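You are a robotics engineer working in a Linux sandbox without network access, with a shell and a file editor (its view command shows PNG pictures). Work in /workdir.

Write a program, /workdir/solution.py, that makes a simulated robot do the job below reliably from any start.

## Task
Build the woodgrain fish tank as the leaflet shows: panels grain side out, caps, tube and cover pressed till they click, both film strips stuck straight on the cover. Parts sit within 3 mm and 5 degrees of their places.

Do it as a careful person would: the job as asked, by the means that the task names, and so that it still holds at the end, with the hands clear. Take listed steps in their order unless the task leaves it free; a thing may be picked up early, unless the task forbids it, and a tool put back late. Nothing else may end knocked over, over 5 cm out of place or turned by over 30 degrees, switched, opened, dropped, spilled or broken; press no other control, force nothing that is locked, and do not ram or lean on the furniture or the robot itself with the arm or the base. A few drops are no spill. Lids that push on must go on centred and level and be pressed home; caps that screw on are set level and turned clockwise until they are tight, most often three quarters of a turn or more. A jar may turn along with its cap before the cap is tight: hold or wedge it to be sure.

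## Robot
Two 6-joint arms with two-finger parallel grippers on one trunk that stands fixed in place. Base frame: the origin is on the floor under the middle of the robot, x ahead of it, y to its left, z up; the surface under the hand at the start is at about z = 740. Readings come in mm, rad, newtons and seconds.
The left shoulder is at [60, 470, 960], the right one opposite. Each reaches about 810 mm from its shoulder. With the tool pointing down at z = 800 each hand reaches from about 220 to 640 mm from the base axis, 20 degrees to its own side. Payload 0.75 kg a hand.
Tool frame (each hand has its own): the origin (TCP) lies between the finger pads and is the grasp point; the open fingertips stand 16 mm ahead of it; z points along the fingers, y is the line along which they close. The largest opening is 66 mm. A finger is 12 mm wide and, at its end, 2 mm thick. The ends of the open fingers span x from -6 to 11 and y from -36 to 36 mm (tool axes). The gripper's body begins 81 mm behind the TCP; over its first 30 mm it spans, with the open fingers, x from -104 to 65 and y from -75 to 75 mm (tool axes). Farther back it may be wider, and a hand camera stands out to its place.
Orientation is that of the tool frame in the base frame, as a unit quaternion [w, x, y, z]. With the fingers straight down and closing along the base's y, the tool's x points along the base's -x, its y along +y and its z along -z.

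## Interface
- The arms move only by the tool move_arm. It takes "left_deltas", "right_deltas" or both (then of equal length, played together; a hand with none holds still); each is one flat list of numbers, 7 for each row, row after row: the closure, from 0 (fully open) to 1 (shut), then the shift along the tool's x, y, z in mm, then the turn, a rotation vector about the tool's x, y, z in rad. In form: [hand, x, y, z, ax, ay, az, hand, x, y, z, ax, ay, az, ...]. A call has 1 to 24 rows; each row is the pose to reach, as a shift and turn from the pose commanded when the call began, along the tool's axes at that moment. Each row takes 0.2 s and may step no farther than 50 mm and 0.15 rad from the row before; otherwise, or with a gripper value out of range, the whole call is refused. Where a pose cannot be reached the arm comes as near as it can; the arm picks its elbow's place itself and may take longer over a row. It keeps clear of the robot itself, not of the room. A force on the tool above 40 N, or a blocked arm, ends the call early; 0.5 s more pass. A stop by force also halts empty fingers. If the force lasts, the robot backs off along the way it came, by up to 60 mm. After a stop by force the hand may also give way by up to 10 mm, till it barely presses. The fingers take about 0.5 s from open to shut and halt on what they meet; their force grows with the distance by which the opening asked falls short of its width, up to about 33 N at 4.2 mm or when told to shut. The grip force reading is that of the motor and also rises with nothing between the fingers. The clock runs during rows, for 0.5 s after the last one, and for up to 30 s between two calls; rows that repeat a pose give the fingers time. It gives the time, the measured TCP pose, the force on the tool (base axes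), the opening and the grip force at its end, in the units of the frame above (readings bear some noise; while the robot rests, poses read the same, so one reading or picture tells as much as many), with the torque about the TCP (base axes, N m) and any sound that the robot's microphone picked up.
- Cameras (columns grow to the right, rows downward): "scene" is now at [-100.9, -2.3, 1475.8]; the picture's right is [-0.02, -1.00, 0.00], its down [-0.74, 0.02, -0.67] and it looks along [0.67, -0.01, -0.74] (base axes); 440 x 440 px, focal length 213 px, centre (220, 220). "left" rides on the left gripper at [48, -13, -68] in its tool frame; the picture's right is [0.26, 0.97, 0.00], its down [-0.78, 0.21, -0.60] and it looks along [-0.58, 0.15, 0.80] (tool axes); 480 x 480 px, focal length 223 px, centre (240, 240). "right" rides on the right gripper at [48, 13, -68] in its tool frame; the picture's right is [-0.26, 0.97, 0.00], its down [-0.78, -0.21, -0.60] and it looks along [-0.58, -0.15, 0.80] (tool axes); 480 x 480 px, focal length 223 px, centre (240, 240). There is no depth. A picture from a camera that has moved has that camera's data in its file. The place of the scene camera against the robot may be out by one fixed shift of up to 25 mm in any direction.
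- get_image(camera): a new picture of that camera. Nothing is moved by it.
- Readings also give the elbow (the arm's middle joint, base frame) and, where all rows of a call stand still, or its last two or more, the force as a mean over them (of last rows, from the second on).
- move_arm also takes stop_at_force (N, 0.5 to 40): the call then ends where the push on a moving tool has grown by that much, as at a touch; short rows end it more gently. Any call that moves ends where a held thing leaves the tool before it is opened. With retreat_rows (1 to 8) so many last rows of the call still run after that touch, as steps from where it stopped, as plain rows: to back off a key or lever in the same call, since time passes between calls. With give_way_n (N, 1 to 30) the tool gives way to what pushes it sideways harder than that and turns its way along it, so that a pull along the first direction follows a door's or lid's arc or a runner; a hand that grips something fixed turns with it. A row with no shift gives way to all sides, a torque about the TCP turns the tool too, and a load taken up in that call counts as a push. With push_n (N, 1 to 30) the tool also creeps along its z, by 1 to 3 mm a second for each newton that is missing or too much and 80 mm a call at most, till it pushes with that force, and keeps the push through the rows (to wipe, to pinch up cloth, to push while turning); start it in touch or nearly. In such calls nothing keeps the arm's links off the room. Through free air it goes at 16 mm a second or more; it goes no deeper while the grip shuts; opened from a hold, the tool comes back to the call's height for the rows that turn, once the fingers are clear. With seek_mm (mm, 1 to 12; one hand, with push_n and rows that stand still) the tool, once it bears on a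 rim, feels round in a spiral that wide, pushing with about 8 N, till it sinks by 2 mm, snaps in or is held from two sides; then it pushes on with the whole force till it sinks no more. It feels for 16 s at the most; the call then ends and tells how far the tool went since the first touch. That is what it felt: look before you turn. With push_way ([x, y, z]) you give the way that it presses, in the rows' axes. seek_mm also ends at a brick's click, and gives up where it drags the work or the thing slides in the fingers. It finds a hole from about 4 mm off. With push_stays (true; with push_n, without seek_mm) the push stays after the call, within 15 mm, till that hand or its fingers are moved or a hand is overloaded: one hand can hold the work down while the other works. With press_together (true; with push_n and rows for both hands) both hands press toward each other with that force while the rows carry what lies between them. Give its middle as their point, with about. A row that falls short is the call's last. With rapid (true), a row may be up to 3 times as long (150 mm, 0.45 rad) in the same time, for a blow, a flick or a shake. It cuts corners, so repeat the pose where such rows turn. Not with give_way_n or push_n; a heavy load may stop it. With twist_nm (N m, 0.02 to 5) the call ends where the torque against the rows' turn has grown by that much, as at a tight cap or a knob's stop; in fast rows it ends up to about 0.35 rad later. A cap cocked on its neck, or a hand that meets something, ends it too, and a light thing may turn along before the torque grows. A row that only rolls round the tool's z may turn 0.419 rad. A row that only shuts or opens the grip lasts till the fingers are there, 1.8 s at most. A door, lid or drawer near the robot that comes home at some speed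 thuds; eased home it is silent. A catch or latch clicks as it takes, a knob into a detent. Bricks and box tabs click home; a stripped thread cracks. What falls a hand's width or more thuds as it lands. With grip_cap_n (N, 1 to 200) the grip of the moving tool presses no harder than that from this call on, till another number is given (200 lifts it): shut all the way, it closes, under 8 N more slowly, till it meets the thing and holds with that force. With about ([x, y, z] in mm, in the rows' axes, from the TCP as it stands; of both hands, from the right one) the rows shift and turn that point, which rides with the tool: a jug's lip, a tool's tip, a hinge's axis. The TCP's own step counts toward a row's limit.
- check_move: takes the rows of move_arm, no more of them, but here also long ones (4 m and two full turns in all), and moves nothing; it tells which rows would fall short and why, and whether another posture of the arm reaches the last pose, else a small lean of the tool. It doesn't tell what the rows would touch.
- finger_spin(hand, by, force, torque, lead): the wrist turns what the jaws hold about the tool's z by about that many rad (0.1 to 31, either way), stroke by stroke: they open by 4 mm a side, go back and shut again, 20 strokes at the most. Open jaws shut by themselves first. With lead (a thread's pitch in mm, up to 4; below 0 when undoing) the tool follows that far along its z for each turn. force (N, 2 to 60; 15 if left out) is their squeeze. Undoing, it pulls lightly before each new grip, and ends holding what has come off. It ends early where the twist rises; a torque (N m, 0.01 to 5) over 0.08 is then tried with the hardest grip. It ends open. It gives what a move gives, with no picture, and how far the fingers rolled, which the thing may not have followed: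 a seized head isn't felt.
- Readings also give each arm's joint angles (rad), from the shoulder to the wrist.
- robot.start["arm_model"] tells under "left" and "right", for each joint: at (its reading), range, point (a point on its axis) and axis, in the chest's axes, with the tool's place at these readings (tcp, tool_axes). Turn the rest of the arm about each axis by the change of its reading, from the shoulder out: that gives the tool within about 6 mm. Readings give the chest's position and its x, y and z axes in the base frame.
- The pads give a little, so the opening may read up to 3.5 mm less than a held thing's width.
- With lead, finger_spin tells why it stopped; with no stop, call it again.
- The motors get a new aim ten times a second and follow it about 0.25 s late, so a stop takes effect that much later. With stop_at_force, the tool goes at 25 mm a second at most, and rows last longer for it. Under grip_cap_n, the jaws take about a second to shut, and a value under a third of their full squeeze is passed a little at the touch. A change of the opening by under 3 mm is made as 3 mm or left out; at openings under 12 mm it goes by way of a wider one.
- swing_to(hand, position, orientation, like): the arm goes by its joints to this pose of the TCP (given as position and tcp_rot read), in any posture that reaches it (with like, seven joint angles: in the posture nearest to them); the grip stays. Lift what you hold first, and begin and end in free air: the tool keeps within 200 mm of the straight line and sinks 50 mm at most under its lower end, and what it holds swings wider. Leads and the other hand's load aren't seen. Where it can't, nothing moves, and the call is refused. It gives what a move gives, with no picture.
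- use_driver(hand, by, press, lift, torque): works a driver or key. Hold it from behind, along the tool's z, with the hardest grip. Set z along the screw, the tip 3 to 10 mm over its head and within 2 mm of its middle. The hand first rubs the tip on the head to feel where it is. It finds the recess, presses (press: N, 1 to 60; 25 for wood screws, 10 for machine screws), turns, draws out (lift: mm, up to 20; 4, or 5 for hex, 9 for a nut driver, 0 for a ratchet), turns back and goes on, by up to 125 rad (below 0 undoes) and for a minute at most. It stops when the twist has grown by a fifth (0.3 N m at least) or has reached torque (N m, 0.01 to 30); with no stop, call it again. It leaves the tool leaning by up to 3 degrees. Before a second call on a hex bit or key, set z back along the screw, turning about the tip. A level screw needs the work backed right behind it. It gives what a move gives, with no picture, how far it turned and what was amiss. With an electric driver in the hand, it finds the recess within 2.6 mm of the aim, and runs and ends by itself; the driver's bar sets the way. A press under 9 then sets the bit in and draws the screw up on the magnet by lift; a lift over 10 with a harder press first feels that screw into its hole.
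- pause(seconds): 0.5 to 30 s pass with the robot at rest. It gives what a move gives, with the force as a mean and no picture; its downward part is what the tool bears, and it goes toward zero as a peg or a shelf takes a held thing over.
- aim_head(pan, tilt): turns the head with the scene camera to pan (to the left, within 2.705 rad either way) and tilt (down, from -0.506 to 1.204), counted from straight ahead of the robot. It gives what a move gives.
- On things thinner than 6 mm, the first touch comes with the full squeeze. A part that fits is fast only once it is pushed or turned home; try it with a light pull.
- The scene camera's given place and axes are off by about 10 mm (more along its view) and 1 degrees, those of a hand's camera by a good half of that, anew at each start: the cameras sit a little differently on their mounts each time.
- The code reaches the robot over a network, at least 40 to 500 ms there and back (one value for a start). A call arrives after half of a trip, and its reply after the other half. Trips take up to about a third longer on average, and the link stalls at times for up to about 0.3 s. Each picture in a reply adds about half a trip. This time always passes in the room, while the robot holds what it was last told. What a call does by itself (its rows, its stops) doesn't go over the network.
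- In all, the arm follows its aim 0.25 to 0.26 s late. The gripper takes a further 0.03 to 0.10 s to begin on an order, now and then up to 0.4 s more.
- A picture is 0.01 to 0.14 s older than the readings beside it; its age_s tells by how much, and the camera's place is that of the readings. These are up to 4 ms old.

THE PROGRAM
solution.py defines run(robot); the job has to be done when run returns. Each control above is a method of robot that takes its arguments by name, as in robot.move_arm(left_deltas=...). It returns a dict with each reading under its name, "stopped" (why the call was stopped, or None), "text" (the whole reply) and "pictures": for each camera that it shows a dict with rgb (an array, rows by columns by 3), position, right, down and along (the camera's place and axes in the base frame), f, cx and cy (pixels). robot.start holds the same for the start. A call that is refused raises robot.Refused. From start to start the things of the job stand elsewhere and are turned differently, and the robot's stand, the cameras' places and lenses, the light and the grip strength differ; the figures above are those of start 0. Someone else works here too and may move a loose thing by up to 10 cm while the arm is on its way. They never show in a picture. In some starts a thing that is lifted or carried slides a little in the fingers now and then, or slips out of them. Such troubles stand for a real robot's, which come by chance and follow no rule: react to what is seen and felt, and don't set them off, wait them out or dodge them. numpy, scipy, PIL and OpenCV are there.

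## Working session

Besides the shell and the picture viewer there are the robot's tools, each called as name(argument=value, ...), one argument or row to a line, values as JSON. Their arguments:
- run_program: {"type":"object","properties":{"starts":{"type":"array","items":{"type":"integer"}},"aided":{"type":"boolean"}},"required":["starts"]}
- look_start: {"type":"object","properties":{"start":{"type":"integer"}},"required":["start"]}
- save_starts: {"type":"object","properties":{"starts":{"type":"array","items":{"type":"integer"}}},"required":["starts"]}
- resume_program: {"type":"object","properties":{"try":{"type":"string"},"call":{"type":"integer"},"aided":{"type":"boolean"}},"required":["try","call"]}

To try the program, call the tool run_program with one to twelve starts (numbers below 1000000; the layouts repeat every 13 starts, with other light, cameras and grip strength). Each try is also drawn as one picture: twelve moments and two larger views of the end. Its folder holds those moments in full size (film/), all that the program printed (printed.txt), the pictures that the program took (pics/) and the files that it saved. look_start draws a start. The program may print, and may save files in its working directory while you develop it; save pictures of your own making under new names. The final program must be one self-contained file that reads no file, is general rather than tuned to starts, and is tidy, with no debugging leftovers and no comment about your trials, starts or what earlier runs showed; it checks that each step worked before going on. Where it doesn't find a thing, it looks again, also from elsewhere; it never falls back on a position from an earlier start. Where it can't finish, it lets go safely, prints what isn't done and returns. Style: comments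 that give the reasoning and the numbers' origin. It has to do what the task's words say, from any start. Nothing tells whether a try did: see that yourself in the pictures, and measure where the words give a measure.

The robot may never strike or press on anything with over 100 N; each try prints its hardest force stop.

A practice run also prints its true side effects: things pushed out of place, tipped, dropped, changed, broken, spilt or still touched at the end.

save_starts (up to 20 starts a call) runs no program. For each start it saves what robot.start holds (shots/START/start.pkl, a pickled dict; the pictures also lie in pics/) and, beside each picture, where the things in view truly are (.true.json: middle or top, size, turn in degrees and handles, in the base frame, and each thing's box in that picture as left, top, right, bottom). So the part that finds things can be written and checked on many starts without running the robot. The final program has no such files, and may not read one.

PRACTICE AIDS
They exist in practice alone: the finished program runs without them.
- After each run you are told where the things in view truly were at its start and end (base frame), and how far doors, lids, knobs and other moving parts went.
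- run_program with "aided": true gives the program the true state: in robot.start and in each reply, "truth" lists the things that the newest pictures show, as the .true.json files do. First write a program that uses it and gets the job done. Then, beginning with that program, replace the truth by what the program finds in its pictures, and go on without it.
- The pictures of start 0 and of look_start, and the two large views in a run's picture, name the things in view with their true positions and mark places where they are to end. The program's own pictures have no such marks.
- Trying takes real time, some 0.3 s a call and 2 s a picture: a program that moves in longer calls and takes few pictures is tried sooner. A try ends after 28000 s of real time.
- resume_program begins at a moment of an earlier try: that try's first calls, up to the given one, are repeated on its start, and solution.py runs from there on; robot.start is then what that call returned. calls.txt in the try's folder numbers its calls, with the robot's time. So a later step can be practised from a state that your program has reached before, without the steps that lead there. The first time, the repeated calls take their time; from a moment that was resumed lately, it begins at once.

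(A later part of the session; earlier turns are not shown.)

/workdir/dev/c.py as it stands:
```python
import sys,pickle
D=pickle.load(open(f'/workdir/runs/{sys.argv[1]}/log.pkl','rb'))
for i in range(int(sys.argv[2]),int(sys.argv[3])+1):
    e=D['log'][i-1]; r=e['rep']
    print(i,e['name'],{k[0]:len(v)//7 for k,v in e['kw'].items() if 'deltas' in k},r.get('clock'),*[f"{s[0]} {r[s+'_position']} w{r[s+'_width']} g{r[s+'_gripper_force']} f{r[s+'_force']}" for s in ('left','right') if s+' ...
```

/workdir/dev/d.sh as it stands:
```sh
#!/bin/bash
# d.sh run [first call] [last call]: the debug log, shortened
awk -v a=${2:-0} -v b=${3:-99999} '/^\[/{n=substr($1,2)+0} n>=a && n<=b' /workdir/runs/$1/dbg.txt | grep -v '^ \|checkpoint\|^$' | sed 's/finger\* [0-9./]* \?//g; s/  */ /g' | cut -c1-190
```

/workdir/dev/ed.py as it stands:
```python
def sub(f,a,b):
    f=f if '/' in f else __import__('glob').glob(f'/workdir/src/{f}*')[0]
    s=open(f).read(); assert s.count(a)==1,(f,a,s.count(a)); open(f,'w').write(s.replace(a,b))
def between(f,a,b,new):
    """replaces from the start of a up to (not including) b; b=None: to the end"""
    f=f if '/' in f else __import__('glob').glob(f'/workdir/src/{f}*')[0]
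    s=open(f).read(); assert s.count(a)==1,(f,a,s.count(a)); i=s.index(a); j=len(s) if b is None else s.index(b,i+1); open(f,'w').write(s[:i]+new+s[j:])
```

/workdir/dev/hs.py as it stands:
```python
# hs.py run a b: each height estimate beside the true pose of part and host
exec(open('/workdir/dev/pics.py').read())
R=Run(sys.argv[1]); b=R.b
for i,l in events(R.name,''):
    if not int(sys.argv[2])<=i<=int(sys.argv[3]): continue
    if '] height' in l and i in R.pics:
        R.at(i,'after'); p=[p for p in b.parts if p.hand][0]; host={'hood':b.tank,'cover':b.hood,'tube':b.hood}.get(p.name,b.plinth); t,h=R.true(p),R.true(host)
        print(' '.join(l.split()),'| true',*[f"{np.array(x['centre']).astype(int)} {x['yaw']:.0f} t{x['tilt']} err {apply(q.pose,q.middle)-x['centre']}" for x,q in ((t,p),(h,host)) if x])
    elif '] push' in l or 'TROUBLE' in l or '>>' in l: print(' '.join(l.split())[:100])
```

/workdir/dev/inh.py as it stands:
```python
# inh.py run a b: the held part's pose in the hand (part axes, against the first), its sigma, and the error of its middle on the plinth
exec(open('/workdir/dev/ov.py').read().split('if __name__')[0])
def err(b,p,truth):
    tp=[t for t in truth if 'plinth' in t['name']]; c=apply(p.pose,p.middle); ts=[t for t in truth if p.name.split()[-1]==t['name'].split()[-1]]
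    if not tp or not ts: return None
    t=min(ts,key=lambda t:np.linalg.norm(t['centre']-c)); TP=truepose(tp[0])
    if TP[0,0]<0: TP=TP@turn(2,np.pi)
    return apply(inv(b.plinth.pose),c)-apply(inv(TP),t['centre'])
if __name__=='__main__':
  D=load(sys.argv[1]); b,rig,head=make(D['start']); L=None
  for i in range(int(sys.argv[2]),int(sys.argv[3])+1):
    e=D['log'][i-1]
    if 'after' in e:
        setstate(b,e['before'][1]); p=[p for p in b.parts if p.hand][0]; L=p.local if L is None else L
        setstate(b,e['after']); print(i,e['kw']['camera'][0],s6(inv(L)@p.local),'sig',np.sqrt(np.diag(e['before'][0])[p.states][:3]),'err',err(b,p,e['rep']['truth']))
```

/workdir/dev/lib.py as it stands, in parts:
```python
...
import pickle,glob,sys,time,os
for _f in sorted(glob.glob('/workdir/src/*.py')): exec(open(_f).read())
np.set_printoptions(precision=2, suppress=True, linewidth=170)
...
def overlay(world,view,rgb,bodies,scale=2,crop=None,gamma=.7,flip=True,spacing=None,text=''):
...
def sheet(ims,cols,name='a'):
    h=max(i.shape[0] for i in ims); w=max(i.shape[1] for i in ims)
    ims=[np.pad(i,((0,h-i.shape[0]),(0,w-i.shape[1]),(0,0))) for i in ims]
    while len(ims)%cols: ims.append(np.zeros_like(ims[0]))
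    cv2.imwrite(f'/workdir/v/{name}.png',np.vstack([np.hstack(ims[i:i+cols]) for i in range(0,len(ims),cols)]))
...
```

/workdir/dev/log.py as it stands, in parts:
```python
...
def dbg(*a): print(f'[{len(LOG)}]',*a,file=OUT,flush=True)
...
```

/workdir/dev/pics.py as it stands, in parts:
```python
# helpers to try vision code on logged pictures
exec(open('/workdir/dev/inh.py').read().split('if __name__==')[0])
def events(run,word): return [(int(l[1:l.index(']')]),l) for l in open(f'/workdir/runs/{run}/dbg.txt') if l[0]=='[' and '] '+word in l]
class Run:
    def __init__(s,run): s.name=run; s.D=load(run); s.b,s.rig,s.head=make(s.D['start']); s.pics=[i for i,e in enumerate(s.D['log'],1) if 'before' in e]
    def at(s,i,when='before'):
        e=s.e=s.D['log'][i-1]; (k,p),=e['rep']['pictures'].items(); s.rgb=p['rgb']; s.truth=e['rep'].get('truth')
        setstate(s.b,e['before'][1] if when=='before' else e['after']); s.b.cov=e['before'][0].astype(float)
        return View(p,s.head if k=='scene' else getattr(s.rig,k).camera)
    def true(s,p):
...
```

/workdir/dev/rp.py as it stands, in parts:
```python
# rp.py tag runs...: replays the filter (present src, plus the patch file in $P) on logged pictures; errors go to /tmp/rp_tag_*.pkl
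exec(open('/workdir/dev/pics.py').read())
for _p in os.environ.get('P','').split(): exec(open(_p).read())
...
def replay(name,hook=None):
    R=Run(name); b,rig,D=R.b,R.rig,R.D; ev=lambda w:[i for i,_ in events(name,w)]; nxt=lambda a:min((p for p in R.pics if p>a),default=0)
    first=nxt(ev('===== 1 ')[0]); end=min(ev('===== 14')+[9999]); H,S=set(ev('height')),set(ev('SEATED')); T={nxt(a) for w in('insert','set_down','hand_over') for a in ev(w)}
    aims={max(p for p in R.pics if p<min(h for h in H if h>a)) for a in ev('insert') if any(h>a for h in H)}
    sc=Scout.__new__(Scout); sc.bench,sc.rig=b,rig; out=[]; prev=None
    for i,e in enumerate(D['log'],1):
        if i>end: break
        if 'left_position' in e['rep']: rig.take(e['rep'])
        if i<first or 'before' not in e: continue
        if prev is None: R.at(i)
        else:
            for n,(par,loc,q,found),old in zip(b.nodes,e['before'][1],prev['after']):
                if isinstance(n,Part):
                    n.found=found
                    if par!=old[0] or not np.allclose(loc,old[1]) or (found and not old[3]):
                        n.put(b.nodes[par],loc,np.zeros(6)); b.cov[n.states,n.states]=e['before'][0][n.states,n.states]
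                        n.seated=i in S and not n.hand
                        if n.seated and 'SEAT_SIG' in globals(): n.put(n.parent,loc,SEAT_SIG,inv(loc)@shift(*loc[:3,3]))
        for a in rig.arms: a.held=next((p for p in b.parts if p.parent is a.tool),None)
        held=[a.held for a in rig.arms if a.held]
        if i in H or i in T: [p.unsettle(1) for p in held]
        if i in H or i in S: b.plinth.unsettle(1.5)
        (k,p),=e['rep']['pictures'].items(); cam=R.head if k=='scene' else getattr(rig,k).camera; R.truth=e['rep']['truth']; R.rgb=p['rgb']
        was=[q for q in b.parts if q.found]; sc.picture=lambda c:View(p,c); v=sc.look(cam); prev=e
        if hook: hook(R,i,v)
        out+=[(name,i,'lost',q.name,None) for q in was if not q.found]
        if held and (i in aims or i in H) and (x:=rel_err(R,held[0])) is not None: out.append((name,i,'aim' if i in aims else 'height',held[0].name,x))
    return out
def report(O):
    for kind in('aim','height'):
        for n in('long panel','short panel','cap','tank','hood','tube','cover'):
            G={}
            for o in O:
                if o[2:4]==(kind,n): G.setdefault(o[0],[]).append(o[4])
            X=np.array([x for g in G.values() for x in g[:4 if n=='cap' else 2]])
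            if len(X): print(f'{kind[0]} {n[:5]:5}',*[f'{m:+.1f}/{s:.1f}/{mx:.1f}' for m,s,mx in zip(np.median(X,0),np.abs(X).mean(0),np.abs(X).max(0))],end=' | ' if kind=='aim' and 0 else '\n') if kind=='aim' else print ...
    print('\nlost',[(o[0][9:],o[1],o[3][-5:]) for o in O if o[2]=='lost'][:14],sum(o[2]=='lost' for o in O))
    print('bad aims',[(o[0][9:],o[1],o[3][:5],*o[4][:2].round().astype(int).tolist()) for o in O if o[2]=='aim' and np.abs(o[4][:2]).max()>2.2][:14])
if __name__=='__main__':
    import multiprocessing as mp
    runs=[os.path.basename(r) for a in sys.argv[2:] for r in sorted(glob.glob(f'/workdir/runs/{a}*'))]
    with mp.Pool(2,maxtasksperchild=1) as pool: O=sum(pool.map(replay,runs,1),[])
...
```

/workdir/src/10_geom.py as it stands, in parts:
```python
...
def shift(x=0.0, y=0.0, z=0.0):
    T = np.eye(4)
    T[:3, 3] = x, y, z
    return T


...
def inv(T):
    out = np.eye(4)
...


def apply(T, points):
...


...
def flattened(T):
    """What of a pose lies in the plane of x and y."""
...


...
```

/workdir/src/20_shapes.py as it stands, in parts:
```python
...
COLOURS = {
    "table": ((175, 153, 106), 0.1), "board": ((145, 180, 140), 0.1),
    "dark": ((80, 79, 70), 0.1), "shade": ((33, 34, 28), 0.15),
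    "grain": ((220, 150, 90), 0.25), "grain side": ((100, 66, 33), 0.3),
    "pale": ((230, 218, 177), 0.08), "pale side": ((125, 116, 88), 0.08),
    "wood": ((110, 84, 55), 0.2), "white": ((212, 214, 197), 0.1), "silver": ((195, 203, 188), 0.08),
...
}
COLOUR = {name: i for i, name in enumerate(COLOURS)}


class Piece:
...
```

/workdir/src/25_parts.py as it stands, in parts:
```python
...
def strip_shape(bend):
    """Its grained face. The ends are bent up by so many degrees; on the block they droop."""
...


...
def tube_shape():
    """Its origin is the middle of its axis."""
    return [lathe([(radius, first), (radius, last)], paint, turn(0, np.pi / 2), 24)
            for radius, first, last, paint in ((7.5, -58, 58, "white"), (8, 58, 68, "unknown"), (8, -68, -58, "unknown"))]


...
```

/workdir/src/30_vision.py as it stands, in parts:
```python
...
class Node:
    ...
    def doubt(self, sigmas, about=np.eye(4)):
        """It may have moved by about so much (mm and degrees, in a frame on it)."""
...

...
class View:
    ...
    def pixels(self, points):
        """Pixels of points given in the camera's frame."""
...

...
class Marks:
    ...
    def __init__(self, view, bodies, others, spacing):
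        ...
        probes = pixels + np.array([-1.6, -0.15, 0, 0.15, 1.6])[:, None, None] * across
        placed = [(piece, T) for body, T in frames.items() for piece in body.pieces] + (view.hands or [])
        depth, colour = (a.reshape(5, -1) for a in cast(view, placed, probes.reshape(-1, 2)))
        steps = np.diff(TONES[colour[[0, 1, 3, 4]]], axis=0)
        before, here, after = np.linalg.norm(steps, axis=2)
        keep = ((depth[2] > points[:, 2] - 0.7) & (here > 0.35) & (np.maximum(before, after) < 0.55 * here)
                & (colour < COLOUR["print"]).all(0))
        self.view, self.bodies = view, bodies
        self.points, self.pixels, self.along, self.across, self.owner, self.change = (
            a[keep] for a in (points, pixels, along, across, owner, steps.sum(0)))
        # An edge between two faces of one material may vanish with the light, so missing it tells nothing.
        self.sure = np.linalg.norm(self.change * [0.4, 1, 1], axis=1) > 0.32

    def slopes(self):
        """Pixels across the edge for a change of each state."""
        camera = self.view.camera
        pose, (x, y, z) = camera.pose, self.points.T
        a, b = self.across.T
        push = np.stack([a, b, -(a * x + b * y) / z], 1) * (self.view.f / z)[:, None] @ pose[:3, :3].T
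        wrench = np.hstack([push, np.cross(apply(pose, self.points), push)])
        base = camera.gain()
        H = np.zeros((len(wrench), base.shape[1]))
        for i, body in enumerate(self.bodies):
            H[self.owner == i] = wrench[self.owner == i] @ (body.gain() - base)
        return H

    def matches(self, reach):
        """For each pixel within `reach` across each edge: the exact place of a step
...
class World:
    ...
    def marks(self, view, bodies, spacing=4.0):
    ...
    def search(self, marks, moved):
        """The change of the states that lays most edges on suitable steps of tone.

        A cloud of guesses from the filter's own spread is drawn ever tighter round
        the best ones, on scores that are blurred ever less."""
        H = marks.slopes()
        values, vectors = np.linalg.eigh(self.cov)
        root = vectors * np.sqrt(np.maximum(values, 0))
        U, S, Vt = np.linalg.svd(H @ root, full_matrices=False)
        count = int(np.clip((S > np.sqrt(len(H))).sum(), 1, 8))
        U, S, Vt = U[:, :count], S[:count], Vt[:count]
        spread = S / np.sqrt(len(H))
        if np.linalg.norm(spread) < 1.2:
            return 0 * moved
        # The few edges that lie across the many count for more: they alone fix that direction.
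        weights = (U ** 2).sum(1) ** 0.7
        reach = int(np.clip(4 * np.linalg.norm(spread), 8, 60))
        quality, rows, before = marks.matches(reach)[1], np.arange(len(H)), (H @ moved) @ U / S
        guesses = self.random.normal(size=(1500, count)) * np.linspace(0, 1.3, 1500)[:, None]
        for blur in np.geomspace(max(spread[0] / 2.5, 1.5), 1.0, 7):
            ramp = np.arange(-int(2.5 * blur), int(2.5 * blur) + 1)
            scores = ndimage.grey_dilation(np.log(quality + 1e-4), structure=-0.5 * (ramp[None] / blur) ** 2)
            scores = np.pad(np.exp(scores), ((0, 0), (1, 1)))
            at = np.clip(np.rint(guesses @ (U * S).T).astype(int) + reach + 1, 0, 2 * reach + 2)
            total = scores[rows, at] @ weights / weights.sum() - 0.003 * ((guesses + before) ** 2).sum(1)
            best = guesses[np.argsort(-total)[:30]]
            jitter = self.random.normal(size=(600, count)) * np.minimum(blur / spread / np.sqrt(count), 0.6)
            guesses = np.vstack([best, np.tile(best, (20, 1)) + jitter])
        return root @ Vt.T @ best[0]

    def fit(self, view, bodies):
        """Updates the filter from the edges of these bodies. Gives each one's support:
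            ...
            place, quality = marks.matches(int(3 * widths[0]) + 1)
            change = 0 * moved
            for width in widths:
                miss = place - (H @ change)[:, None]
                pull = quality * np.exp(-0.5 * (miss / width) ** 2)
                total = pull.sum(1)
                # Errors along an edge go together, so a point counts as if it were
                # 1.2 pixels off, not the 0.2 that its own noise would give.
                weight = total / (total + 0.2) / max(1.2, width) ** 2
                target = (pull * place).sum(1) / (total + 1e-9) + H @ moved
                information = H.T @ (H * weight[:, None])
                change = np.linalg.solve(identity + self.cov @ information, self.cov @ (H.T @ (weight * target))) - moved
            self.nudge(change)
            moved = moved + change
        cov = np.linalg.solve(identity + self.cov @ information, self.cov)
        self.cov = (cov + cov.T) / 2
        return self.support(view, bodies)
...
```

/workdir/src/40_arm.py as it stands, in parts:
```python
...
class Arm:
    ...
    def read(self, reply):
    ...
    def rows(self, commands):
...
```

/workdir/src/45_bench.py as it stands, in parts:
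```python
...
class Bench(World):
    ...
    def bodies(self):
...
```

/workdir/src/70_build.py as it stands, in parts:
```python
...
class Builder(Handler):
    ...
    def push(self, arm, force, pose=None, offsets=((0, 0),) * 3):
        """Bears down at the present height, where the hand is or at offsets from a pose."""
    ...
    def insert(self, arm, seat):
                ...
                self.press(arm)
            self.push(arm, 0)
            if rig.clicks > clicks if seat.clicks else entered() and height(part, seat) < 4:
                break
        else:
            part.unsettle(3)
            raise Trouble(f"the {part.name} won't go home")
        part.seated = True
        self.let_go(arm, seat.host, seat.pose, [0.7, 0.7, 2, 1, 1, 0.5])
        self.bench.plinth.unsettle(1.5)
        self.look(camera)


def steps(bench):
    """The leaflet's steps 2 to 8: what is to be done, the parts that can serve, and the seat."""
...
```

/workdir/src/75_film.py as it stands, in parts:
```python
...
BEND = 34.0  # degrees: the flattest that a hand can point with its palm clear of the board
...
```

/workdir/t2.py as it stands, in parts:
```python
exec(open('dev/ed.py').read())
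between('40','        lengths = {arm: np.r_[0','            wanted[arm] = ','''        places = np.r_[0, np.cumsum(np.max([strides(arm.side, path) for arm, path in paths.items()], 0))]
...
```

```bash
cd /workdir && sed -i 's/if par!=old\[0\] or (found and not old\[3\]):/if par!=old[0] or not np.allclose(loc,old[1]) or (found and not old[3]):/' dev/rp.py && cat > dev/faces.py <<'E'
# least-squares offsets of the pieces' faces (and a bias of edges toward the dark side), with resting parts pinned in height
exec(open('/workdir/dev/pics.py').read())
import multiprocessing as mp
def one(name):
    R=Run(name); b=R.b; N={}; end=min([i for i,_ in events(name,'===== 14')]+[9999]); rows=[]
    t0=min([i for i,_ in events(name,'===== 11')]+[9999])
    for i in R.pics:
        if not 30<i<end or (i<t0 and i%3): continue
        v=R.at(i,'after'); B=[]
        if v.camera is R.head: continue
        b.cov[:]=0; v.camera.doubt([3,3,3,1,1,1])
        for p in b.bodies():
            z={(b.plinth,b.board):0,(b.tank,b.board):0,(b.cover,b.board):0,(b.hood,b.board):0,(b.tank,b.plinth):8,(b.hood,b.tank):115,(b.tube,b.hood):20,(b.cover,b.hood):9,(b.tube,b.rest):19}.get((p,p.parent))
            if p in b.panels and p.parent is b.plinth: z=8
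            if p in b.caps and p.parent is b.plinth: z=48.5
            if p is b.hood and p.parent is b.board and p.local[0,3]>130: z=None
            if p is b.board: B.append(p)
            elif z is not None: p.local=shift(z=z)@flattened(p.local); p.doubt([1,1,0,0,0,.5]); B.append(p)
        b.fit(v,B); m=b.marks(v,B)
        if len(m.owner)<50: continue
        pl,q=m.matches(3); pull=q*np.exp(-.5*(pl/1.5)**2); k=pull.argmax(1); r=pl[np.arange(len(k)),k]; w=(pull.max(1)>.2)/(1+(r/1.)**2)*m.sure
        H=m.slopes(); x,y,zz=m.points.T; a,c=m.across.T; push=np.stack([a,c,-(a*x+c*y)/zz],1)*(v.f/zz)[:,None]; F={('bias',):-np.clip(m.change[:,0],-1,1)}
        for j,p in enumerate(B):
            T=inv(p.pose)@v.camera.pose; P=apply(T,m.points); U=push@T[:3,:3].T
            for n,pc in enumerate(p.pieces):
                d=P@pc.normals.T+pc.offsets; on=(m.owner==j)&(d.max(1)<.02)&((d>-.02).sum(1)>1)
                if not on.any() or not len(pc.ends): continue
                for f,nm in enumerate(pc.normals):
                    key=(p.name,(n-1)%6+1 if p is b.plinth and n else n,'+-'[int(nm[np.abs(nm).argmax()]<0)]+'xyz'[np.abs(nm).argmax()]+('s' if np.abs(nm).max()<.9 else '') if len(pc.normals)<9 else 'r')
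                    if p is b.plinth and n: key=('post','peg' if key[2]=='r' else 'top' if 'z' in key[2] else 'side')
                    F[key]=F.get(key,0)+on*(d[:,f]>-.02)*(U@nm)/(1 if len(pc.normals)<9 else 2)
        b.cov[:]=0; v.camera.doubt([9,9,9,3,3,3]); [p.doubt([2,2,0,0,0,1]) for p in B[1:]]
        J=np.c_[np.array(list(F.values())).T,r]*np.sqrt(w)[:,None]; Hs=H*np.sqrt(w)[:,None]; G=Hs.T@J
        rows.append((list(F)+['r'],J.T@J-G.T@np.linalg.solve(np.eye(len(b.cov))+b.cov@Hs.T@Hs,b.cov@G)))
    return rows
def solve(rows):
    K=sorted({k for ks,_ in rows for k in ks[:-1]},key=str)+['r']; A=np.zeros((len(K),len(K)))
    for ks,M in rows: ix=[K.index(k) for k in ks]; A[np.ix_(ix,ix)]+=M
    C=np.linalg.inv(A[:-1,:-1]+4*np.eye(len(K)-1)); return K[:-1],C@A[:-1,-1],np.sqrt(np.diag(C))
if __name__=='__main__':
    runs=[os.path.basename(r) for a in sys.argv[1:] for r in sorted(glob.glob(f'/workdir/runs/{a}*'))]
    with mp.Pool(2,maxtasksperchild=1) as pool: RR=pool.map(one,runs,1)
    K,x,s=solve(sum(RR,[]))
    for g,it in itertools.groupby(zip(K,x,s),lambda t:t[0][:-1]): print(*g,*[f'{k[-1]} {v:+.1f}' for k,v,e in it if e<.3])
    print('bias per run',[round(float(x[K.index(('bias',))]),2) for r in RR for K,x,_ in [solve(r)]])
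E
time python3 dev/faces.py 026 027
```

```text
bias +0.1
board 0 +x -0.1 +y +0.0 +z +0.3 -x -0.2 -y +0.3
cap 0 r -0.0
cover 0 +x -0.1 +y -0.1 +z +0.3 -x -0.1 -xs +0.1 -y -0.2 -z -0.3
hood 1 r +0.1
hood 2 r -0.2
hood 3 +x +0.1 +y -0.1 +z +0.2 -x +0.1 -y +0.3
hood 5 r +0.1
hood 9 r -0.2
long panel 0 +x -0.1 +y +0.2 +z -0.1 -x +0.1 -y +0.2 -z +0.2
plinth 0 r +0.1
post peg +0.0
short panel 0 +x +0.0 +y +0.1 +z -0.5 -x -0.0 -y +0.1 -z +1.2
tank 0 +x +0.1 +y -0.2 +z -0.4 -x -0.0 -y -0.1 -z +0.2
tank 1 +x -0.2 +y +0.1 +z +0.4 -x -0.2 -y -0.3 -z +0.4
tank 2 +x -0.3 +y -0.2 +z +0.3 -x +0.1 -y -0.2 -z +0.2
tank 3 +x -0.2 +y +0.1 +z -0.0 -x -0.4 -y -0.1 -z +0.6
tube 0 r +0.3
tube 1
tube 2
bias per run [0.11, 0.09, -0.01, 0.08, -0.07, -0.05, 0.08, 0.04, 0.09, -0.07, -0.05, 0.25, 0.12, 0.03, 0.13]
real	1m37.201s
user	3m1.673s
sys	0m4.493s
```

```bash
cd /workdir && python3 - <<'E'
exec(open('dev/ed.py').read())
between('dev/rp.py','def report','if __name__','''def report(O):
    for n in('long panel','short panel','cap','tank','hood','tube','cover'):
        print(f'{n[:5]:5}',end=' ')
        for kind in('aim','height'):
            G={}
            for o in O:
                if o[2:4]==(kind,n): G.setdefault(o[0],[]).append(o[4])
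            X=np.array([x for g in G.values() for x in g[:3 if n=='cap' else 2]])
            if len(X): print(*[f'{m:+.1f}/{s:.2f}/{mx:.1f}' for m,s,mx in zip(np.median(X,0),np.sqrt((X**2).mean(0)),np.abs(X).max(0))][2*(kind!='aim'):],end=' ')
        print()
    print('lost',*[f'{o[0][9:]}:{o[1]}{o[3][-5:]}' for o in O if o[2]=='lost'][:12],sum(o[2]=='lost' for o in O))
    print('bad',*[f'{o[0][9:]}:{o[1]}{o[3][:5]}{o[4][:2].round().astype(int)}' for o in O if o[2]=='aim' and np.abs(o[4][:2]).max()>2.2][:12])
''')
E
mkdir -p /tmp/p; cat > /tmp/p/base.py <<'E'
def patch(a,b):
    global _src
    _src=globals().get('_src') or ''.join(open(f).read() for f in sorted(glob.glob('/workdir/src/*.py'))); assert _src.count(a)==1,a; _src=_src.replace(a,b); exec(_src,globals())
E
cat > /tmp/p/sure.py <<'E'
patch("& (colour < COLOUR[\"print\"]).all(0))","& (colour < COLOUR[\"print\"]).all(0) & ~np.isin(colour[[0,4]],[COLOUR['dark'],COLOUR['shade']]).all(0))")
E
python3 dev/rp.py base 026 027;  P="/tmp/p/base.py /tmp/p/sure.py" python3 dev/rp.py sure 026 027
```

```text
long  -0.4/0.93/2.6 -0.1/0.94/3.0 +0.1/1.06/3.6 +0.1/0.62/1.2 
short -0.6/0.80/1.8 -0.6/0.98/2.0 +0.1/0.46/1.6 -0.1/0.56/1.1 
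cap   -0.2/0.86/2.4 +0.1/0.71/1.4 +0.2/0.57/1.7 +0.2/0.60/1.4 
tank  -0.3/0.56/1.1 -0.6/1.11/2.0 +0.2/0.71/1.5 +0.0/0.41/1.2 
hood  +0.4/1.20/3.9 -0.2/0.88/2.8 +1.6/1.84/2.7 +1.7/1.75/2.4 
tube  +0.7/0.84/1.5 +0.5/0.73/1.4 +1.9/1.89/2.8 +1.2/1.70/2.9 
cover +0.1/0.35/0.6 -0.0/0.76/2.2 -1.5/1.47/1.9 -1.4/1.35/1.9 
lost 39:248strip 40:117panel 42:157hood 42:349panel 43:123panel 44:124cap 45:132panel 47:121panel 47:221strip 50:182strip 50:327panel 7:235cap 21
bad 39:71long [-3  0] 39:349cap[-1  3] 40:353hood[ 4 -3] 41:96long [2 3] 44:270cap[-2 -1] 49:392cover[0 2]
long  -0.4/0.92/2.6 -0.1/1.90/9.3 +0.1/1.36/4.8 +0.1/0.60/1.1 
short -0.6/0.78/1.8 -0.6/0.96/2.0 +0.1/0.50/1.6 +0.0/0.50/1.2 
cap   -0.3/0.84/2.3 +0.1/0.71/1.7 +0.3/0.52/1.3 +0.3/0.60/1.5 
tank  +0.1/0.43/0.8 -0.6/1.60/4.6 +0.1/0.55/0.9 -0.2/0.43/1.4 
hood  +0.2/0.46/0.8 -0.1/0.46/1.0 +1.5/1.57/2.4 +1.6/1.51/2.2 
tube  +0.6/0.79/1.5 +0.4/0.66/1.2 +1.6/1.87/2.9 +1.2/1.71/2.8 
cover +0.1/0.29/0.5 -0.1/0.37/0.7 -1.3/1.42/2.0 -1.5/1.51/2.1 
lost 40:117panel 42:101panel 42:157hood 42:349panel 43:123panel 44:121cap 45:132panel 47:121panel 50:327panel 7:235cap 7:338panel 7:341panel 20
bad 39:71long [-3  0] 39:349cap[-1  3] 41:96long [2 9] 42:288cap[-2 -2] 43:318tank[ 0 -5] 44:270cap[-2 -1] 51:149long [-1 -2]
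```

```bash
cd /workdir && cat > dev/rv.py <<'E'
# rv.py size run:call[:half] ...: overlays from the replay
exec(open('/workdir/dev/rp.py').read().rsplit('if __name__',1)[0])
class Stop(Exception): pass
def one(a):
    r,i,*h=a.split(':'); i=int(i); im=[]; size=int(sys.argv[1])
    def hook(R,j,v):
        if j==i:
            held=[p for p in R.b.parts if p.hand]; crop=None; w=v.size
            if h: w=2*int(h[0]); crop=(*(v.size-1-v.pixels(apply(inv(v.camera.pose)@held[0].pose,held[0].middle))),w)
            for n,s in zip(R.b.nodes,R.D['log'][i-1]['before'][1]): n.found=s[3]
            im.append(overlay(R.b,v,R.rgb,[f for a in R.rig.arms for f in a.fingers]+R.b.bodies(),size/w,crop,text=a)[:size,:size]); raise Stop
    try: replay(os.path.basename(sorted(glob.glob(f'/workdir/runs/*_start{r}'))[-1]),hook)
    except Stop: return im[0]
import multiprocessing as mp
with mp.Pool(2) as pool: sheet(pool.map(one,sys.argv[2:],1),3 if len(sys.argv)>6 else 2)
E
P="/tmp/p/base.py /tmp/p/sure.py" python3 dev/rv.py 480 41:96 43:318 40:117 42:101 42:157 42:349
```

```text
(no output)
```

View /workdir/v/a.png

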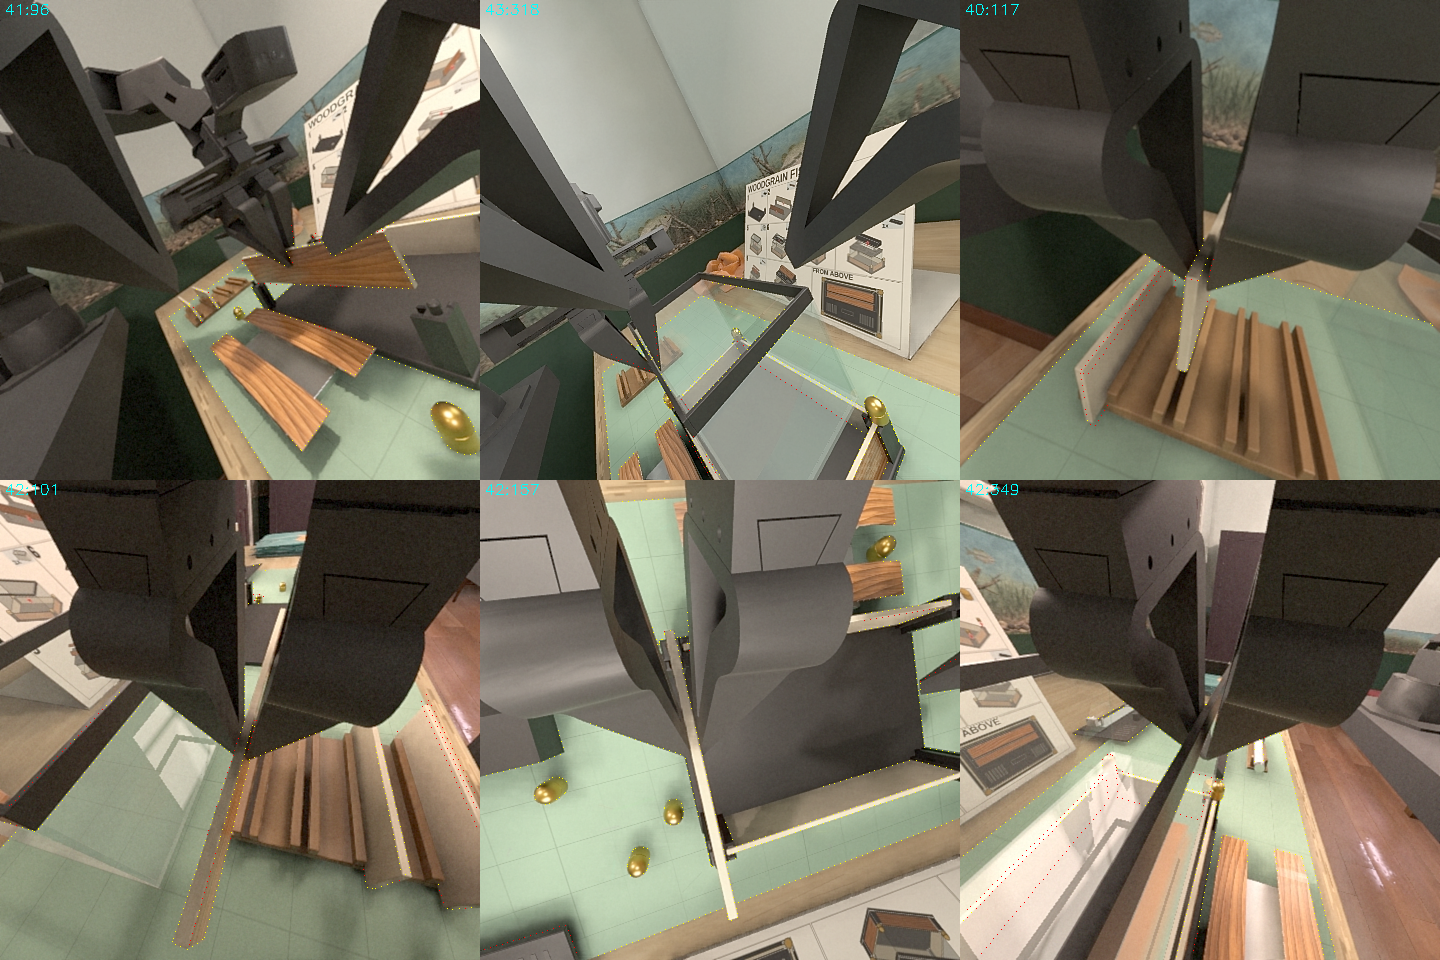

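```bash
cd /workdir && python3 - <<'E'
exec(open('dev/ed.py').read())
sub('20','''COLOUR = {name: i for i, name in enumerate(COLOURS)}
''','''COLOUR = {name: i for i, name in enumerate(COLOURS)}
MATERIAL = np.array([COLOUR[name.split()[0]] for name in COLOURS])
''')
import glob,re
for f in glob.glob('src/*.py'):
    s=open(f).read(); open(f,'w').write(s.replace('"shade"','"dark side"'))
between('30','        self.points, self.pixels, self.along, self.across, self.owner, self.change = (','    def slopes','''        self.points, self.pixels, self.along, self.across, self.owner, self.change, distinct = (
            a[keep] for a in (points, pixels, along, across, owner, steps.sum(0), MATERIAL[colour[0]] != MATERIAL[colour[4]]))
        # Between two faces of one material, an edge may vanish with the light and a shadow pass for it.
        self.trust = np.where(distinct, 1, 0.25)
        self.sure = distinct & (np.linalg.norm(self.change * [0.4, 1, 1], axis=1) > 0.32)

''')
sub('30','weights = (U ** 2).sum(1) ** 0.7','weights = marks.trust * (U ** 2).sum(1) ** 0.7')
sub('30','weight = total / (total + 0.2)','weight = marks.trust * total / (total + 0.2)')
sub('25','(7.5, -58, 58, "white")','(7.75, -58, 58, "white")')
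sub('70','[0.7, 0.7, 2, 1, 1, 0.5]','[0.8, 0.8, 0.4, 0.3, 0.3, 0.5]')
E
echo 'SEAT_SIG=[0.8, 0.8, 0.4, 0.3, 0.3, 0.5]' >> /tmp/p/base.py; echo 'patch("distinct, 1, 0.25","distinct, 1, 0.05")' > /tmp/p/t05.py
P="/tmp/p/base.py" python3 dev/rp.py a 026 027;  P="/tmp/p/base.py /tmp/p/t05.py" python3 dev/rp.py b 026 027
```

```text
long  -0.4/1.01/3.0 -0.1/1.13/4.3 +0.0/1.11/3.6 +0.1/0.59/1.1 
short -0.5/0.72/1.6 -0.6/0.96/1.9 +0.3/0.57/1.7 +0.3/0.64/1.4 
cap   -0.2/0.87/2.5 +0.1/0.73/1.6 +0.2/0.58/1.7 +0.2/0.65/1.7 
tank  -0.1/0.49/1.0 -0.5/1.26/3.2 -0.0/0.64/1.2 -0.2/0.44/1.3 
hood  +0.2/0.48/0.9 -0.1/0.48/1.0 +1.3/1.43/2.2 +1.5/1.41/2.0 
tube  +0.5/0.75/1.4 +0.2/0.60/1.2 -0.0/0.67/1.4 +0.0/0.74/2.0 
cover +0.1/0.32/0.5 -0.1/0.31/0.5 -1.4/1.41/1.8 -1.3/1.54/2.3 
lost 40:117panel 42:101panel 42:157hood 42:349panel 43:123panel 47:121panel 50:182strip 50:327panel 51:148linth 51:148panel 7:235cap 7:341panel 20
bad 39:71long [-3  0] 39:349cap[-1  3] 41:96long [3 4] 43:318tank[-1 -3] 44:270cap[-2 -1]
long  -0.4/0.96/2.6 -0.0/1.77/8.5 +0.1/1.12/3.6 +0.3/0.61/1.1 
short -0.6/0.69/1.4 -0.6/0.96/1.8 +0.3/0.60/1.8 +0.4/0.73/1.6 
cap   -0.2/0.83/2.5 +0.2/0.70/1.4 +0.2/0.54/1.4 +0.1/0.63/1.3 
tank  -0.1/0.45/0.9 -0.5/1.19/3.1 -0.1/0.63/1.1 -0.4/0.49/1.3 
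hood  +0.3/0.47/0.8 +0.0/0.49/1.1 +1.2/1.31/2.0 +1.3/1.27/1.9 
tube  +0.6/0.75/1.4 +0.2/0.59/1.2 -0.0/0.69/1.4 +0.1/0.74/1.9 
cover +0.1/0.30/0.5 -0.2/0.35/0.6 -1.4/1.41/1.9 -1.4/1.55/2.2 
lost 40:117panel 42:101panel 42:157hood 42:349panel 43:123panel 44:124cap 47:121panel 48:76panel 50:182strip 50:327panel 51:148linth 51:148panel 23
bad 39:71long [-3  0] 39:349cap[-1  3] 41:96long [2 8] 43:318tank[-1 -3] 44:270cap[-2 -1] 51:149long [-1 -2]
```

```bash
cd /workdir && sed -i 's/^    print(.lost.,.*/    L={(o[0],o[3]):o for o in O[::-1] if o[2]=="lost"}.values(); print("lost",*[f"{o[0][9:]}:{o[1]}{o[3][-5:]}" for o in L][::-1])/' dev/rp.py && sed -n 20,30p dev/lib.py && cat > /tmp/u.py <<'E'
exec(open('/workdir/dev/pics.py').read())
ims=[]
for r,i in (('026_start40',117),('026_start42',101),('026_start42',157),('026_start43',123),('027_start50',182),('027_start51',148),('027_start7',235),('027_start45',470)):
    R=Run(r); b=R.b; v=R.at(i); F=[f for a in R.rig.arms for f in a.fingers]
    if i==470: b.strips[0].pieces=strip_shape(BEND)
    S=b.fit(v,F+b.bodies()); bad=[p for p in b.parts if p in S and S[p][0]<.5 and S[p][1]>9]; print(r,i,[(p.name,round(S[p][0],2),S[p][1]) for p in bad])
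    crop=(*(v.size-1-b.marks(v,bad[:1]).pixels.mean(0)),200) if bad else None
    ims.append(overlay(b,v,R.rgb,F+b.bodies(),340/(200 if bad else 480),crop,text=f'{r[9:]}:{i}')[:340,:340])
sheet(ims,4)
E
python3 /tmp/u.py | sed 's/np.float64//g'
```

```text
        pl,q=m.matches(2); ok=((abs(pl)<1.2)&(q>.3)).any(1)
        for p,o in zip((px-[x0,y0]+.5)*scale-.5,ok):
            cv2.circle(im,(int(round(p[0])),int(round(p[1]))),1 if scale>1.2 else 0,(0,255,255) if o else (0,0,255),-1)
    cv2.putText(im,text,(4,14),0,.5,(255,255,0),1)
    return im
def sheet(ims,cols,name='a'):
    h=max(i.shape[0] for i in ims); w=max(i.shape[1] for i in ims)
    ims=[np.pad(i,((0,h-i.shape[0]),(0,w-i.shape[1]),(0,0))) for i in ims]
    while len(ims)%cols: ims.append(np.zeros_like(ims[0]))
    cv2.imwrite(f'/workdir/v/{name}.png',np.vstack([np.hstack(ims[i:i+cols]) for i in range(0,len(ims),cols)]))
from scipy.spatial import cKDTree
026_start40 117 [('short panel', (0.02), (58.0))]
026_start42 101 [('short panel', (0.21), (47.0))]
026_start42 157 [('hood', (0.0), (30.0))]
026_start43 123 [('short panel', (0.08), (40.0))]
027_start50 182 [('film strip', (0.13), (46.0))]
027_start51 148 [('plinth', (0.06), (50.0))]
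027_start7 235 [('cap', (0.05), (22.0))]
027_start45 470 [('film strip', (0.33), (57.0))]
```

View /workdir/v/a.png

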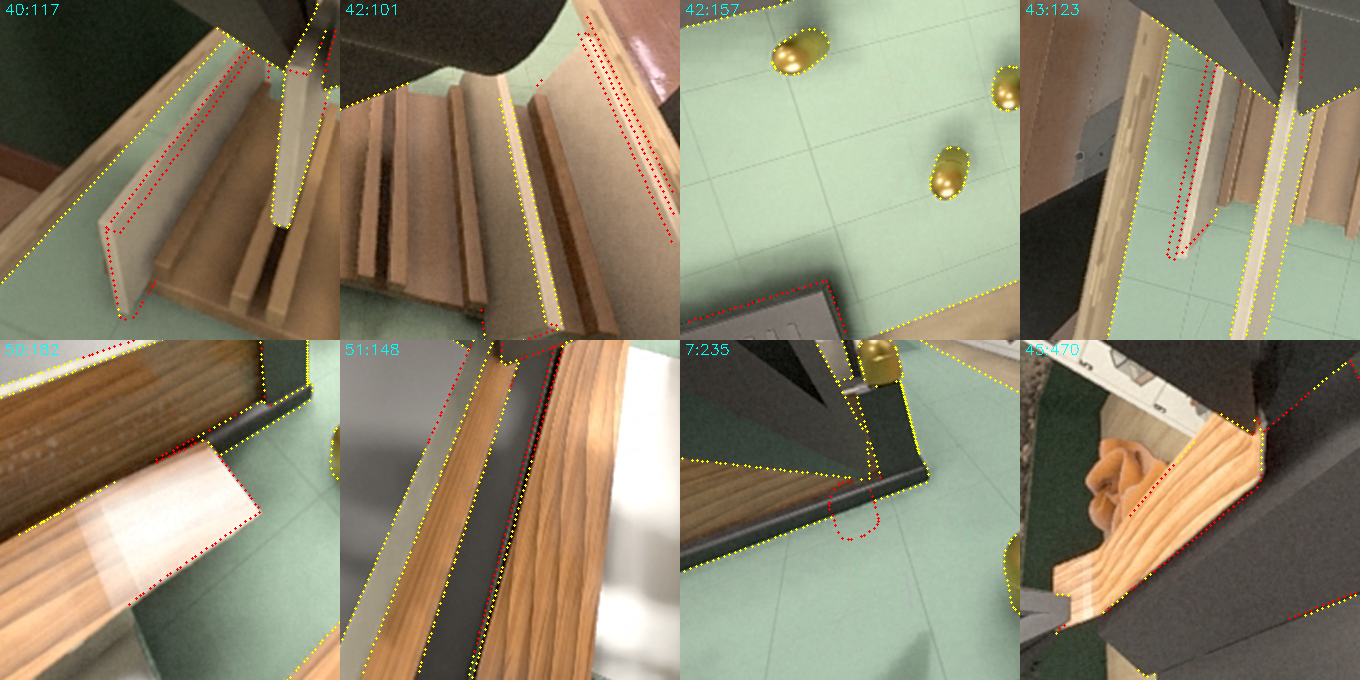

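```bash
cd /workdir && cat > dev/fm.sh <<'E'
#!/bin/bash
/workdir/dev/d.sh $@ | grep 'move (\|see_strip\|__init__\|TROUBLE\|dab' | sed -E 's/np.float64\(([-0-9]*\.[0-9])[^)]*\)/\1/; s/\] \[[^(]*\] \[[^(]*\] \[\(/] [(/; s/ [0-9]+s$//; s/move //; s/,//g'
E
chmod +x dev/fm.sh; dev/fm.sh 027_start45 440 471; echo; dev/fm.sh 027_start50 488 500; echo; python3 dev/hs.py 027_start46 242 300 | grep -v 'push \(8\|12\|16\|20\|24\|28\)'
```

```text
[446] __init__ [(0 180) (0 0)] 
[452] (22 18 -13) [ 1.7 0.7 -2.6 -0.4 -0.1 0.5] [(360 0 772 0) (415 0 772 0)]
[455] (22 -0.5 -20) [ 0.9 -0.2 -10. -0.1 -0.2 0.1] [(360 0 772 0) (415 0 772 0)] 
[456] (22 0 -2) [-1.8 0.7 0.9 -1.3 0.5 0. ] [(360 0 777 0) (415 0 772 0)]
[457] (14 0 -1) [-0.4 0.1 3.7 0.4 0.2 -0.6] [(360 0 779 0) (415 0 772 0)]
[458] (6 0 -1) [-1.4 0.4 0.9 -0.4 0.3 0.7] [(360 0 779 0) (415 0 772 0)]
[459] (0 0 1) [-1.2 0. 2.2 -0.3 -0. 0.8] [(360 0 781 0) (415 0 772 0)]
[460] (0 -4 12) [-1.1 0.7 10.3 -2.1 -0. 0.7] [(360 1 786 0) (415 0 772 0)]
[461] (0 -9 24) [ 0.4 0.9 24. -1.3 -0.3 0.8] [(362 1 793 0) (415 0 772 0)]
[462] (0 -12 40) [-0.7 0.1 39.2 -0.4 -0.1 1. ] [(360 0 804 1) (415 0 772 0)]
[463] (0 -6 55) [ 0.1 -0.5 55.9 -0.4 -0.3 0.7] [(361 -1 825 1) (415 0 772 0)]
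[465] (0 -6 55) [-1.5 -0.3 51.5 -0.5 0.4 0.9] [(552 6 962 0) (415 0 772 0)]
[466] (0 -1 30) [-1.1 -0.1 28.8 -0.4 0. 0.6] [(552 7 947 1) (415 0 772 0)]
[467] (0 0.7 14) [-1.8 -0.3 14.2 -1.2 0. 0.3] [(551 7 932 1) (415 0 772 0)]
[468] (0 0.7 10) [-1.3 -1.2 8.8 -0.5 0. 0.3] [(553 6 927 1) (415 0 772 0)]
[470] see_strip False [-2.3 -1.1 10.4 0.4 0.6 0. ]
[470] TROUBLE the film strip has slipped out

[488] (6 0 -1) [ 0.2 -0.8 1.1 0.3 0.1 -0.7] [(310 50 780 0) (365 50 772 0)]
[489] (0 0 1) [-0.3 -0.1 1.9 0. -0.1 -0.7] [(310 50 781 0) (365 50 772 0)]
[490] (0 -4 12) [-0.4 0.4 10.4 -0.4 0.1 -0.9] [(309 51 785 0) (364 50 772 0)]
[491] (0 -9 24) [-0.4 -0.1 22.9 -0.2 0.1 -0.8] [(309 50 791 0) (364 50 772 0)]
[492] (0 -12 40) [-0.7 0.6 39. 0.1 0.1 -0.8] [(309 51 803 0) (364 50 772 0)]
[493] (0 -6 55) [-0.6 -0.2 53.9 0.3 0.2 -0.6] [(309 50 824 1) (364 50 772 0)]
[495] (0 -6 55) [-0.6 -0.3 51.4 -0.5 0.3 -0.9] [(499 25 961 1) (364 50 772 0)]
[496] (0 -1 30) [-0.4 0.8 27.5 -0.6 0.2 -0.9] [(500 25 945 1) (364 50 772 0)]
[497] (0 0.4 14) [-2. 0.4 14.8 0.9 0.2 -1. ] [(498 25 932 1) (364 50 772 0)]
[498] (0 0.5 10) [-1.3 0.9 9.7 -0.7 0.4 -0.8] [(500 25 927 1) (364 50 772 0)]

[252] height 7.9 at [ 2. 2.4 7.9 0.6 -0. -0.2] +-1.1 | true [394 138 815] 95 t2 err [ 1.5  0.9 -0.4] [461  31 777] -89 t0 err [ 1.6 -0.1  0.3]
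[253] push 4 tip [390.7 133.3 811.8] force [-3.1 -5.1 3.4] 7s
[254] push 6 tip [390.6 133.1 811.7] force [-0.8 -0.9 7.8] 3s
[255] height 2.1 at [-0.3 -0.5 1.9 -1.6 0.5 -0.9] +-1.4 | true [389 133 809] 95 t4 err [ 1.7  0.5 -0.4] [460  28 777] -88 t0 err [2.  0.4 0.4]
[256] push 3 tip [389.7 132.6 811.4] force [0.5 4.1 4.4] 3s
[263] push 32 tip [387.5 128.4 806.7] force [ 7.6 14.7 26.2] 4s
[264] push 0 tip [387.2 128.6 806.9] force [-0.3 -0.4 -0.3] 4s
[269] height 4.6 at [ 1.7 0.6 4.5 0.1 0. -0.3] +-1.4 | true [390 133 815] 87 t4 err [ 0.8 -1.1 -3.7] [459  27 777] -88 t0 err [2.1 0.1 0.5]
[270] push 3 tip [390.1 130.8 813.1] force [0.9 0.9 6.5] 2s
[277] push 32 tip [385.8 125.2 807.3] force [ 6.3 14.1 24.4] 2s
[278] push 0 tip [385.8 125.2 807.8] force [-0.6 -1.7 0. ] 2s
[283] height 6.2 at [ 2.5 -0.9 6.1 0.4 -0.2 -0.4] +-1.6 | true [390 131 817] 88 t30 err [ 0.8 -1.6 -3.7] [459  26 777] -88 t0 err [1.8 0.5 0.7]
[284] push 4 tip [389.6 129. 813.1] force [-3.3 -5.6 6.1] 5s
[285] push 6 tip [389.6 128.9 813.1] force [-0.8 0.6 9.9]
[286] push 4 tip [390.1 130. 812.7] force [-3.8 -7.1 6.2] 5s
[287] push 6 tip [390.2 130. 812.7] force [0.6 1. 9.5]
[288] push 4 tip [390.6 131.2 812.9] force [-4. -8.8 8.4] 6s
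[289] push 6 tip [390.6 131.3 812.9] force [-1.3 -2.3 9.2] 2s
[290] push 4 tip [390.4 131.7 812.9] force [-1.8 -3.2 7.1] 6s
[291] push 6 tip [390.5 131.6 812.9] force [0.7 1.1 9.7] 2s
[292] push 4 tip [389.5 131.3 807.3] force [-4.5 -8.6 5. ] 8s
[293] push 6 tip [389.6 131.3 807.3] force [ 0. 1.4 10.9] 3s
[294] height 2.4 at [ 5.1 8.6 2.2 -1.3 0.3 -1.8] +-1.8 | true [389 133 811] 88 t28 err [ 1.  -1.5 -1.6] [456  21 777] -86 t0 err [2.6 0.6 0.7]
[295] push 3 tip [389.7 131.1 807.5] force [1.1 2.2 7.3] 4s
```

```bash
cd /workdir && cat > dev/pr.py <<'E'
import sys,glob,re,numpy as np
for f in sum((sorted(glob.glob(f'/workdir/runs/{a}*/dbg.txt')) for a in sys.argv[1:]),[]):
    out=[]; P=[]
    for l in open(f):
        w=l.split()
        if len(w)<3: continue
        if w[1]=='plan_route': name=w[2]; P=[]
        if w[1]=='push':
            if w[2]=='3': P=[]
            P.append([float(x) for x in re.findall(r'-?\d+\.?\d*',l)[1:8]])
        if ('heard: snap' in l or (w[1]=='push' and w[2]=='0' and P[-2][0]==32)):
            Q=P if 'snap' in l else P[:-1]; d=np.subtract(Q[-1],Q[0]) if Q else np.zeros(4)
            out.append(f"{name[:2]}{'' if 'snap' in l else 'X'}{Q[-1][0]+4 if Q else 0:.0f}({-d[3]:.0f},{np.hypot(*d[1:3]):.0f})")
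    print(re.search(r'start(\d+)',f)[1],*out)
E
python3 dev/pr.py 026 027; dev/d.sh 027_start46 240 263 | grep 'plan\|push [123][0-9]\|push 8'; python3 dev/c.py 027_start46 256 263 | awk '{print $18,$19}' | tr '\n' ';'
```

```text
39 ca12(0,0) ca24(0,1) ca12(0,0)
40 ca16(-0,0) ca28(0,2) ca20(0,1) ca12(0,0) tu12(0,0) co20(0,1)
41 ca16(0,0) ca12(0,1) ca20(1,0) ca20(0,0) tu16(0,0) co20(0,1)
42 ca28(1,1) ca16(-0,0) ca16(-0,0) ca24(0,1) tu0(-0,0) co16(0,0)
43 ca16(0,0) ca16(0,0) ca20(0,1) ca16(-0,1) tu20(0,1) co24(0,1)
44 ca24(1,0) ca16(0,0) ca12(0,0)
2 ca12(0,0) ca16(1,0) ca12(0,0) ca12(0,0) tu12(0,0) co20(0,0)
45 ca20(0,0) ca24(0,1) ca20(0,0) ca16(0,0) tu0(-0,0) co7(-0,0)
46 ca16(0,1) ca20(0,0) caX36(5,5) caX36(6,7) caX36(0,1)
47 ca12(0,0) ca24(0,0) ca20(1,1) ca12(0,0)
48 ca24(1,1) ca16(0,0) ca12(0,0) ca16(0,0) tu0(-0,0) co12(0,1)
49 ca12(-0,0) ca24(0,0) ca24(1,2) ca24(0,0) tu7(-0,0) coX36(2,3) coX36(0,2)
50 ca16(-0,0) ca20(0,1) ca20(0,0) ca8(6,5) tu20(0,0) co12(0,0)
51 ca20(0,1) ca10(0,2) caX36(11,13)
7 ca16(0,0) ca20(0,1) ca12(0,0) ca12(0,0) tu12(-0,0) co20(-0,1)
[242] plan_route cap right 0.6 at [-2. -6. 19.] dir [ 0.2 0.6 -0.8] to [393. 138. 797.] 
[257] push 8 tip [389.6 132.5 811.3] force [2.1 6.6 9.6] 2s
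[258] push 12 tip [389.6 132.4 811.1] force [ 1.1 1.6 11.3] 3s
[259] push 16 tip [389.5 132.2 810.9] force [ 4.8 8.6 13.5] 2s
[260] push 20 tip [389.2 132. 810.9] force [ 8.6 15.2 14.9] 2s
[261] push 24 tip [389. 131.6 810.6] force [ 5. 9.4 18.3] 3s
[262] push 28 tip [387.7 128.6 806.7] force [ 2.8 6.8 21.5] 3s
[263] push 32 tip [387.5 128.4 806.7] force [ 7.6 14.7 26.2] 4s
```

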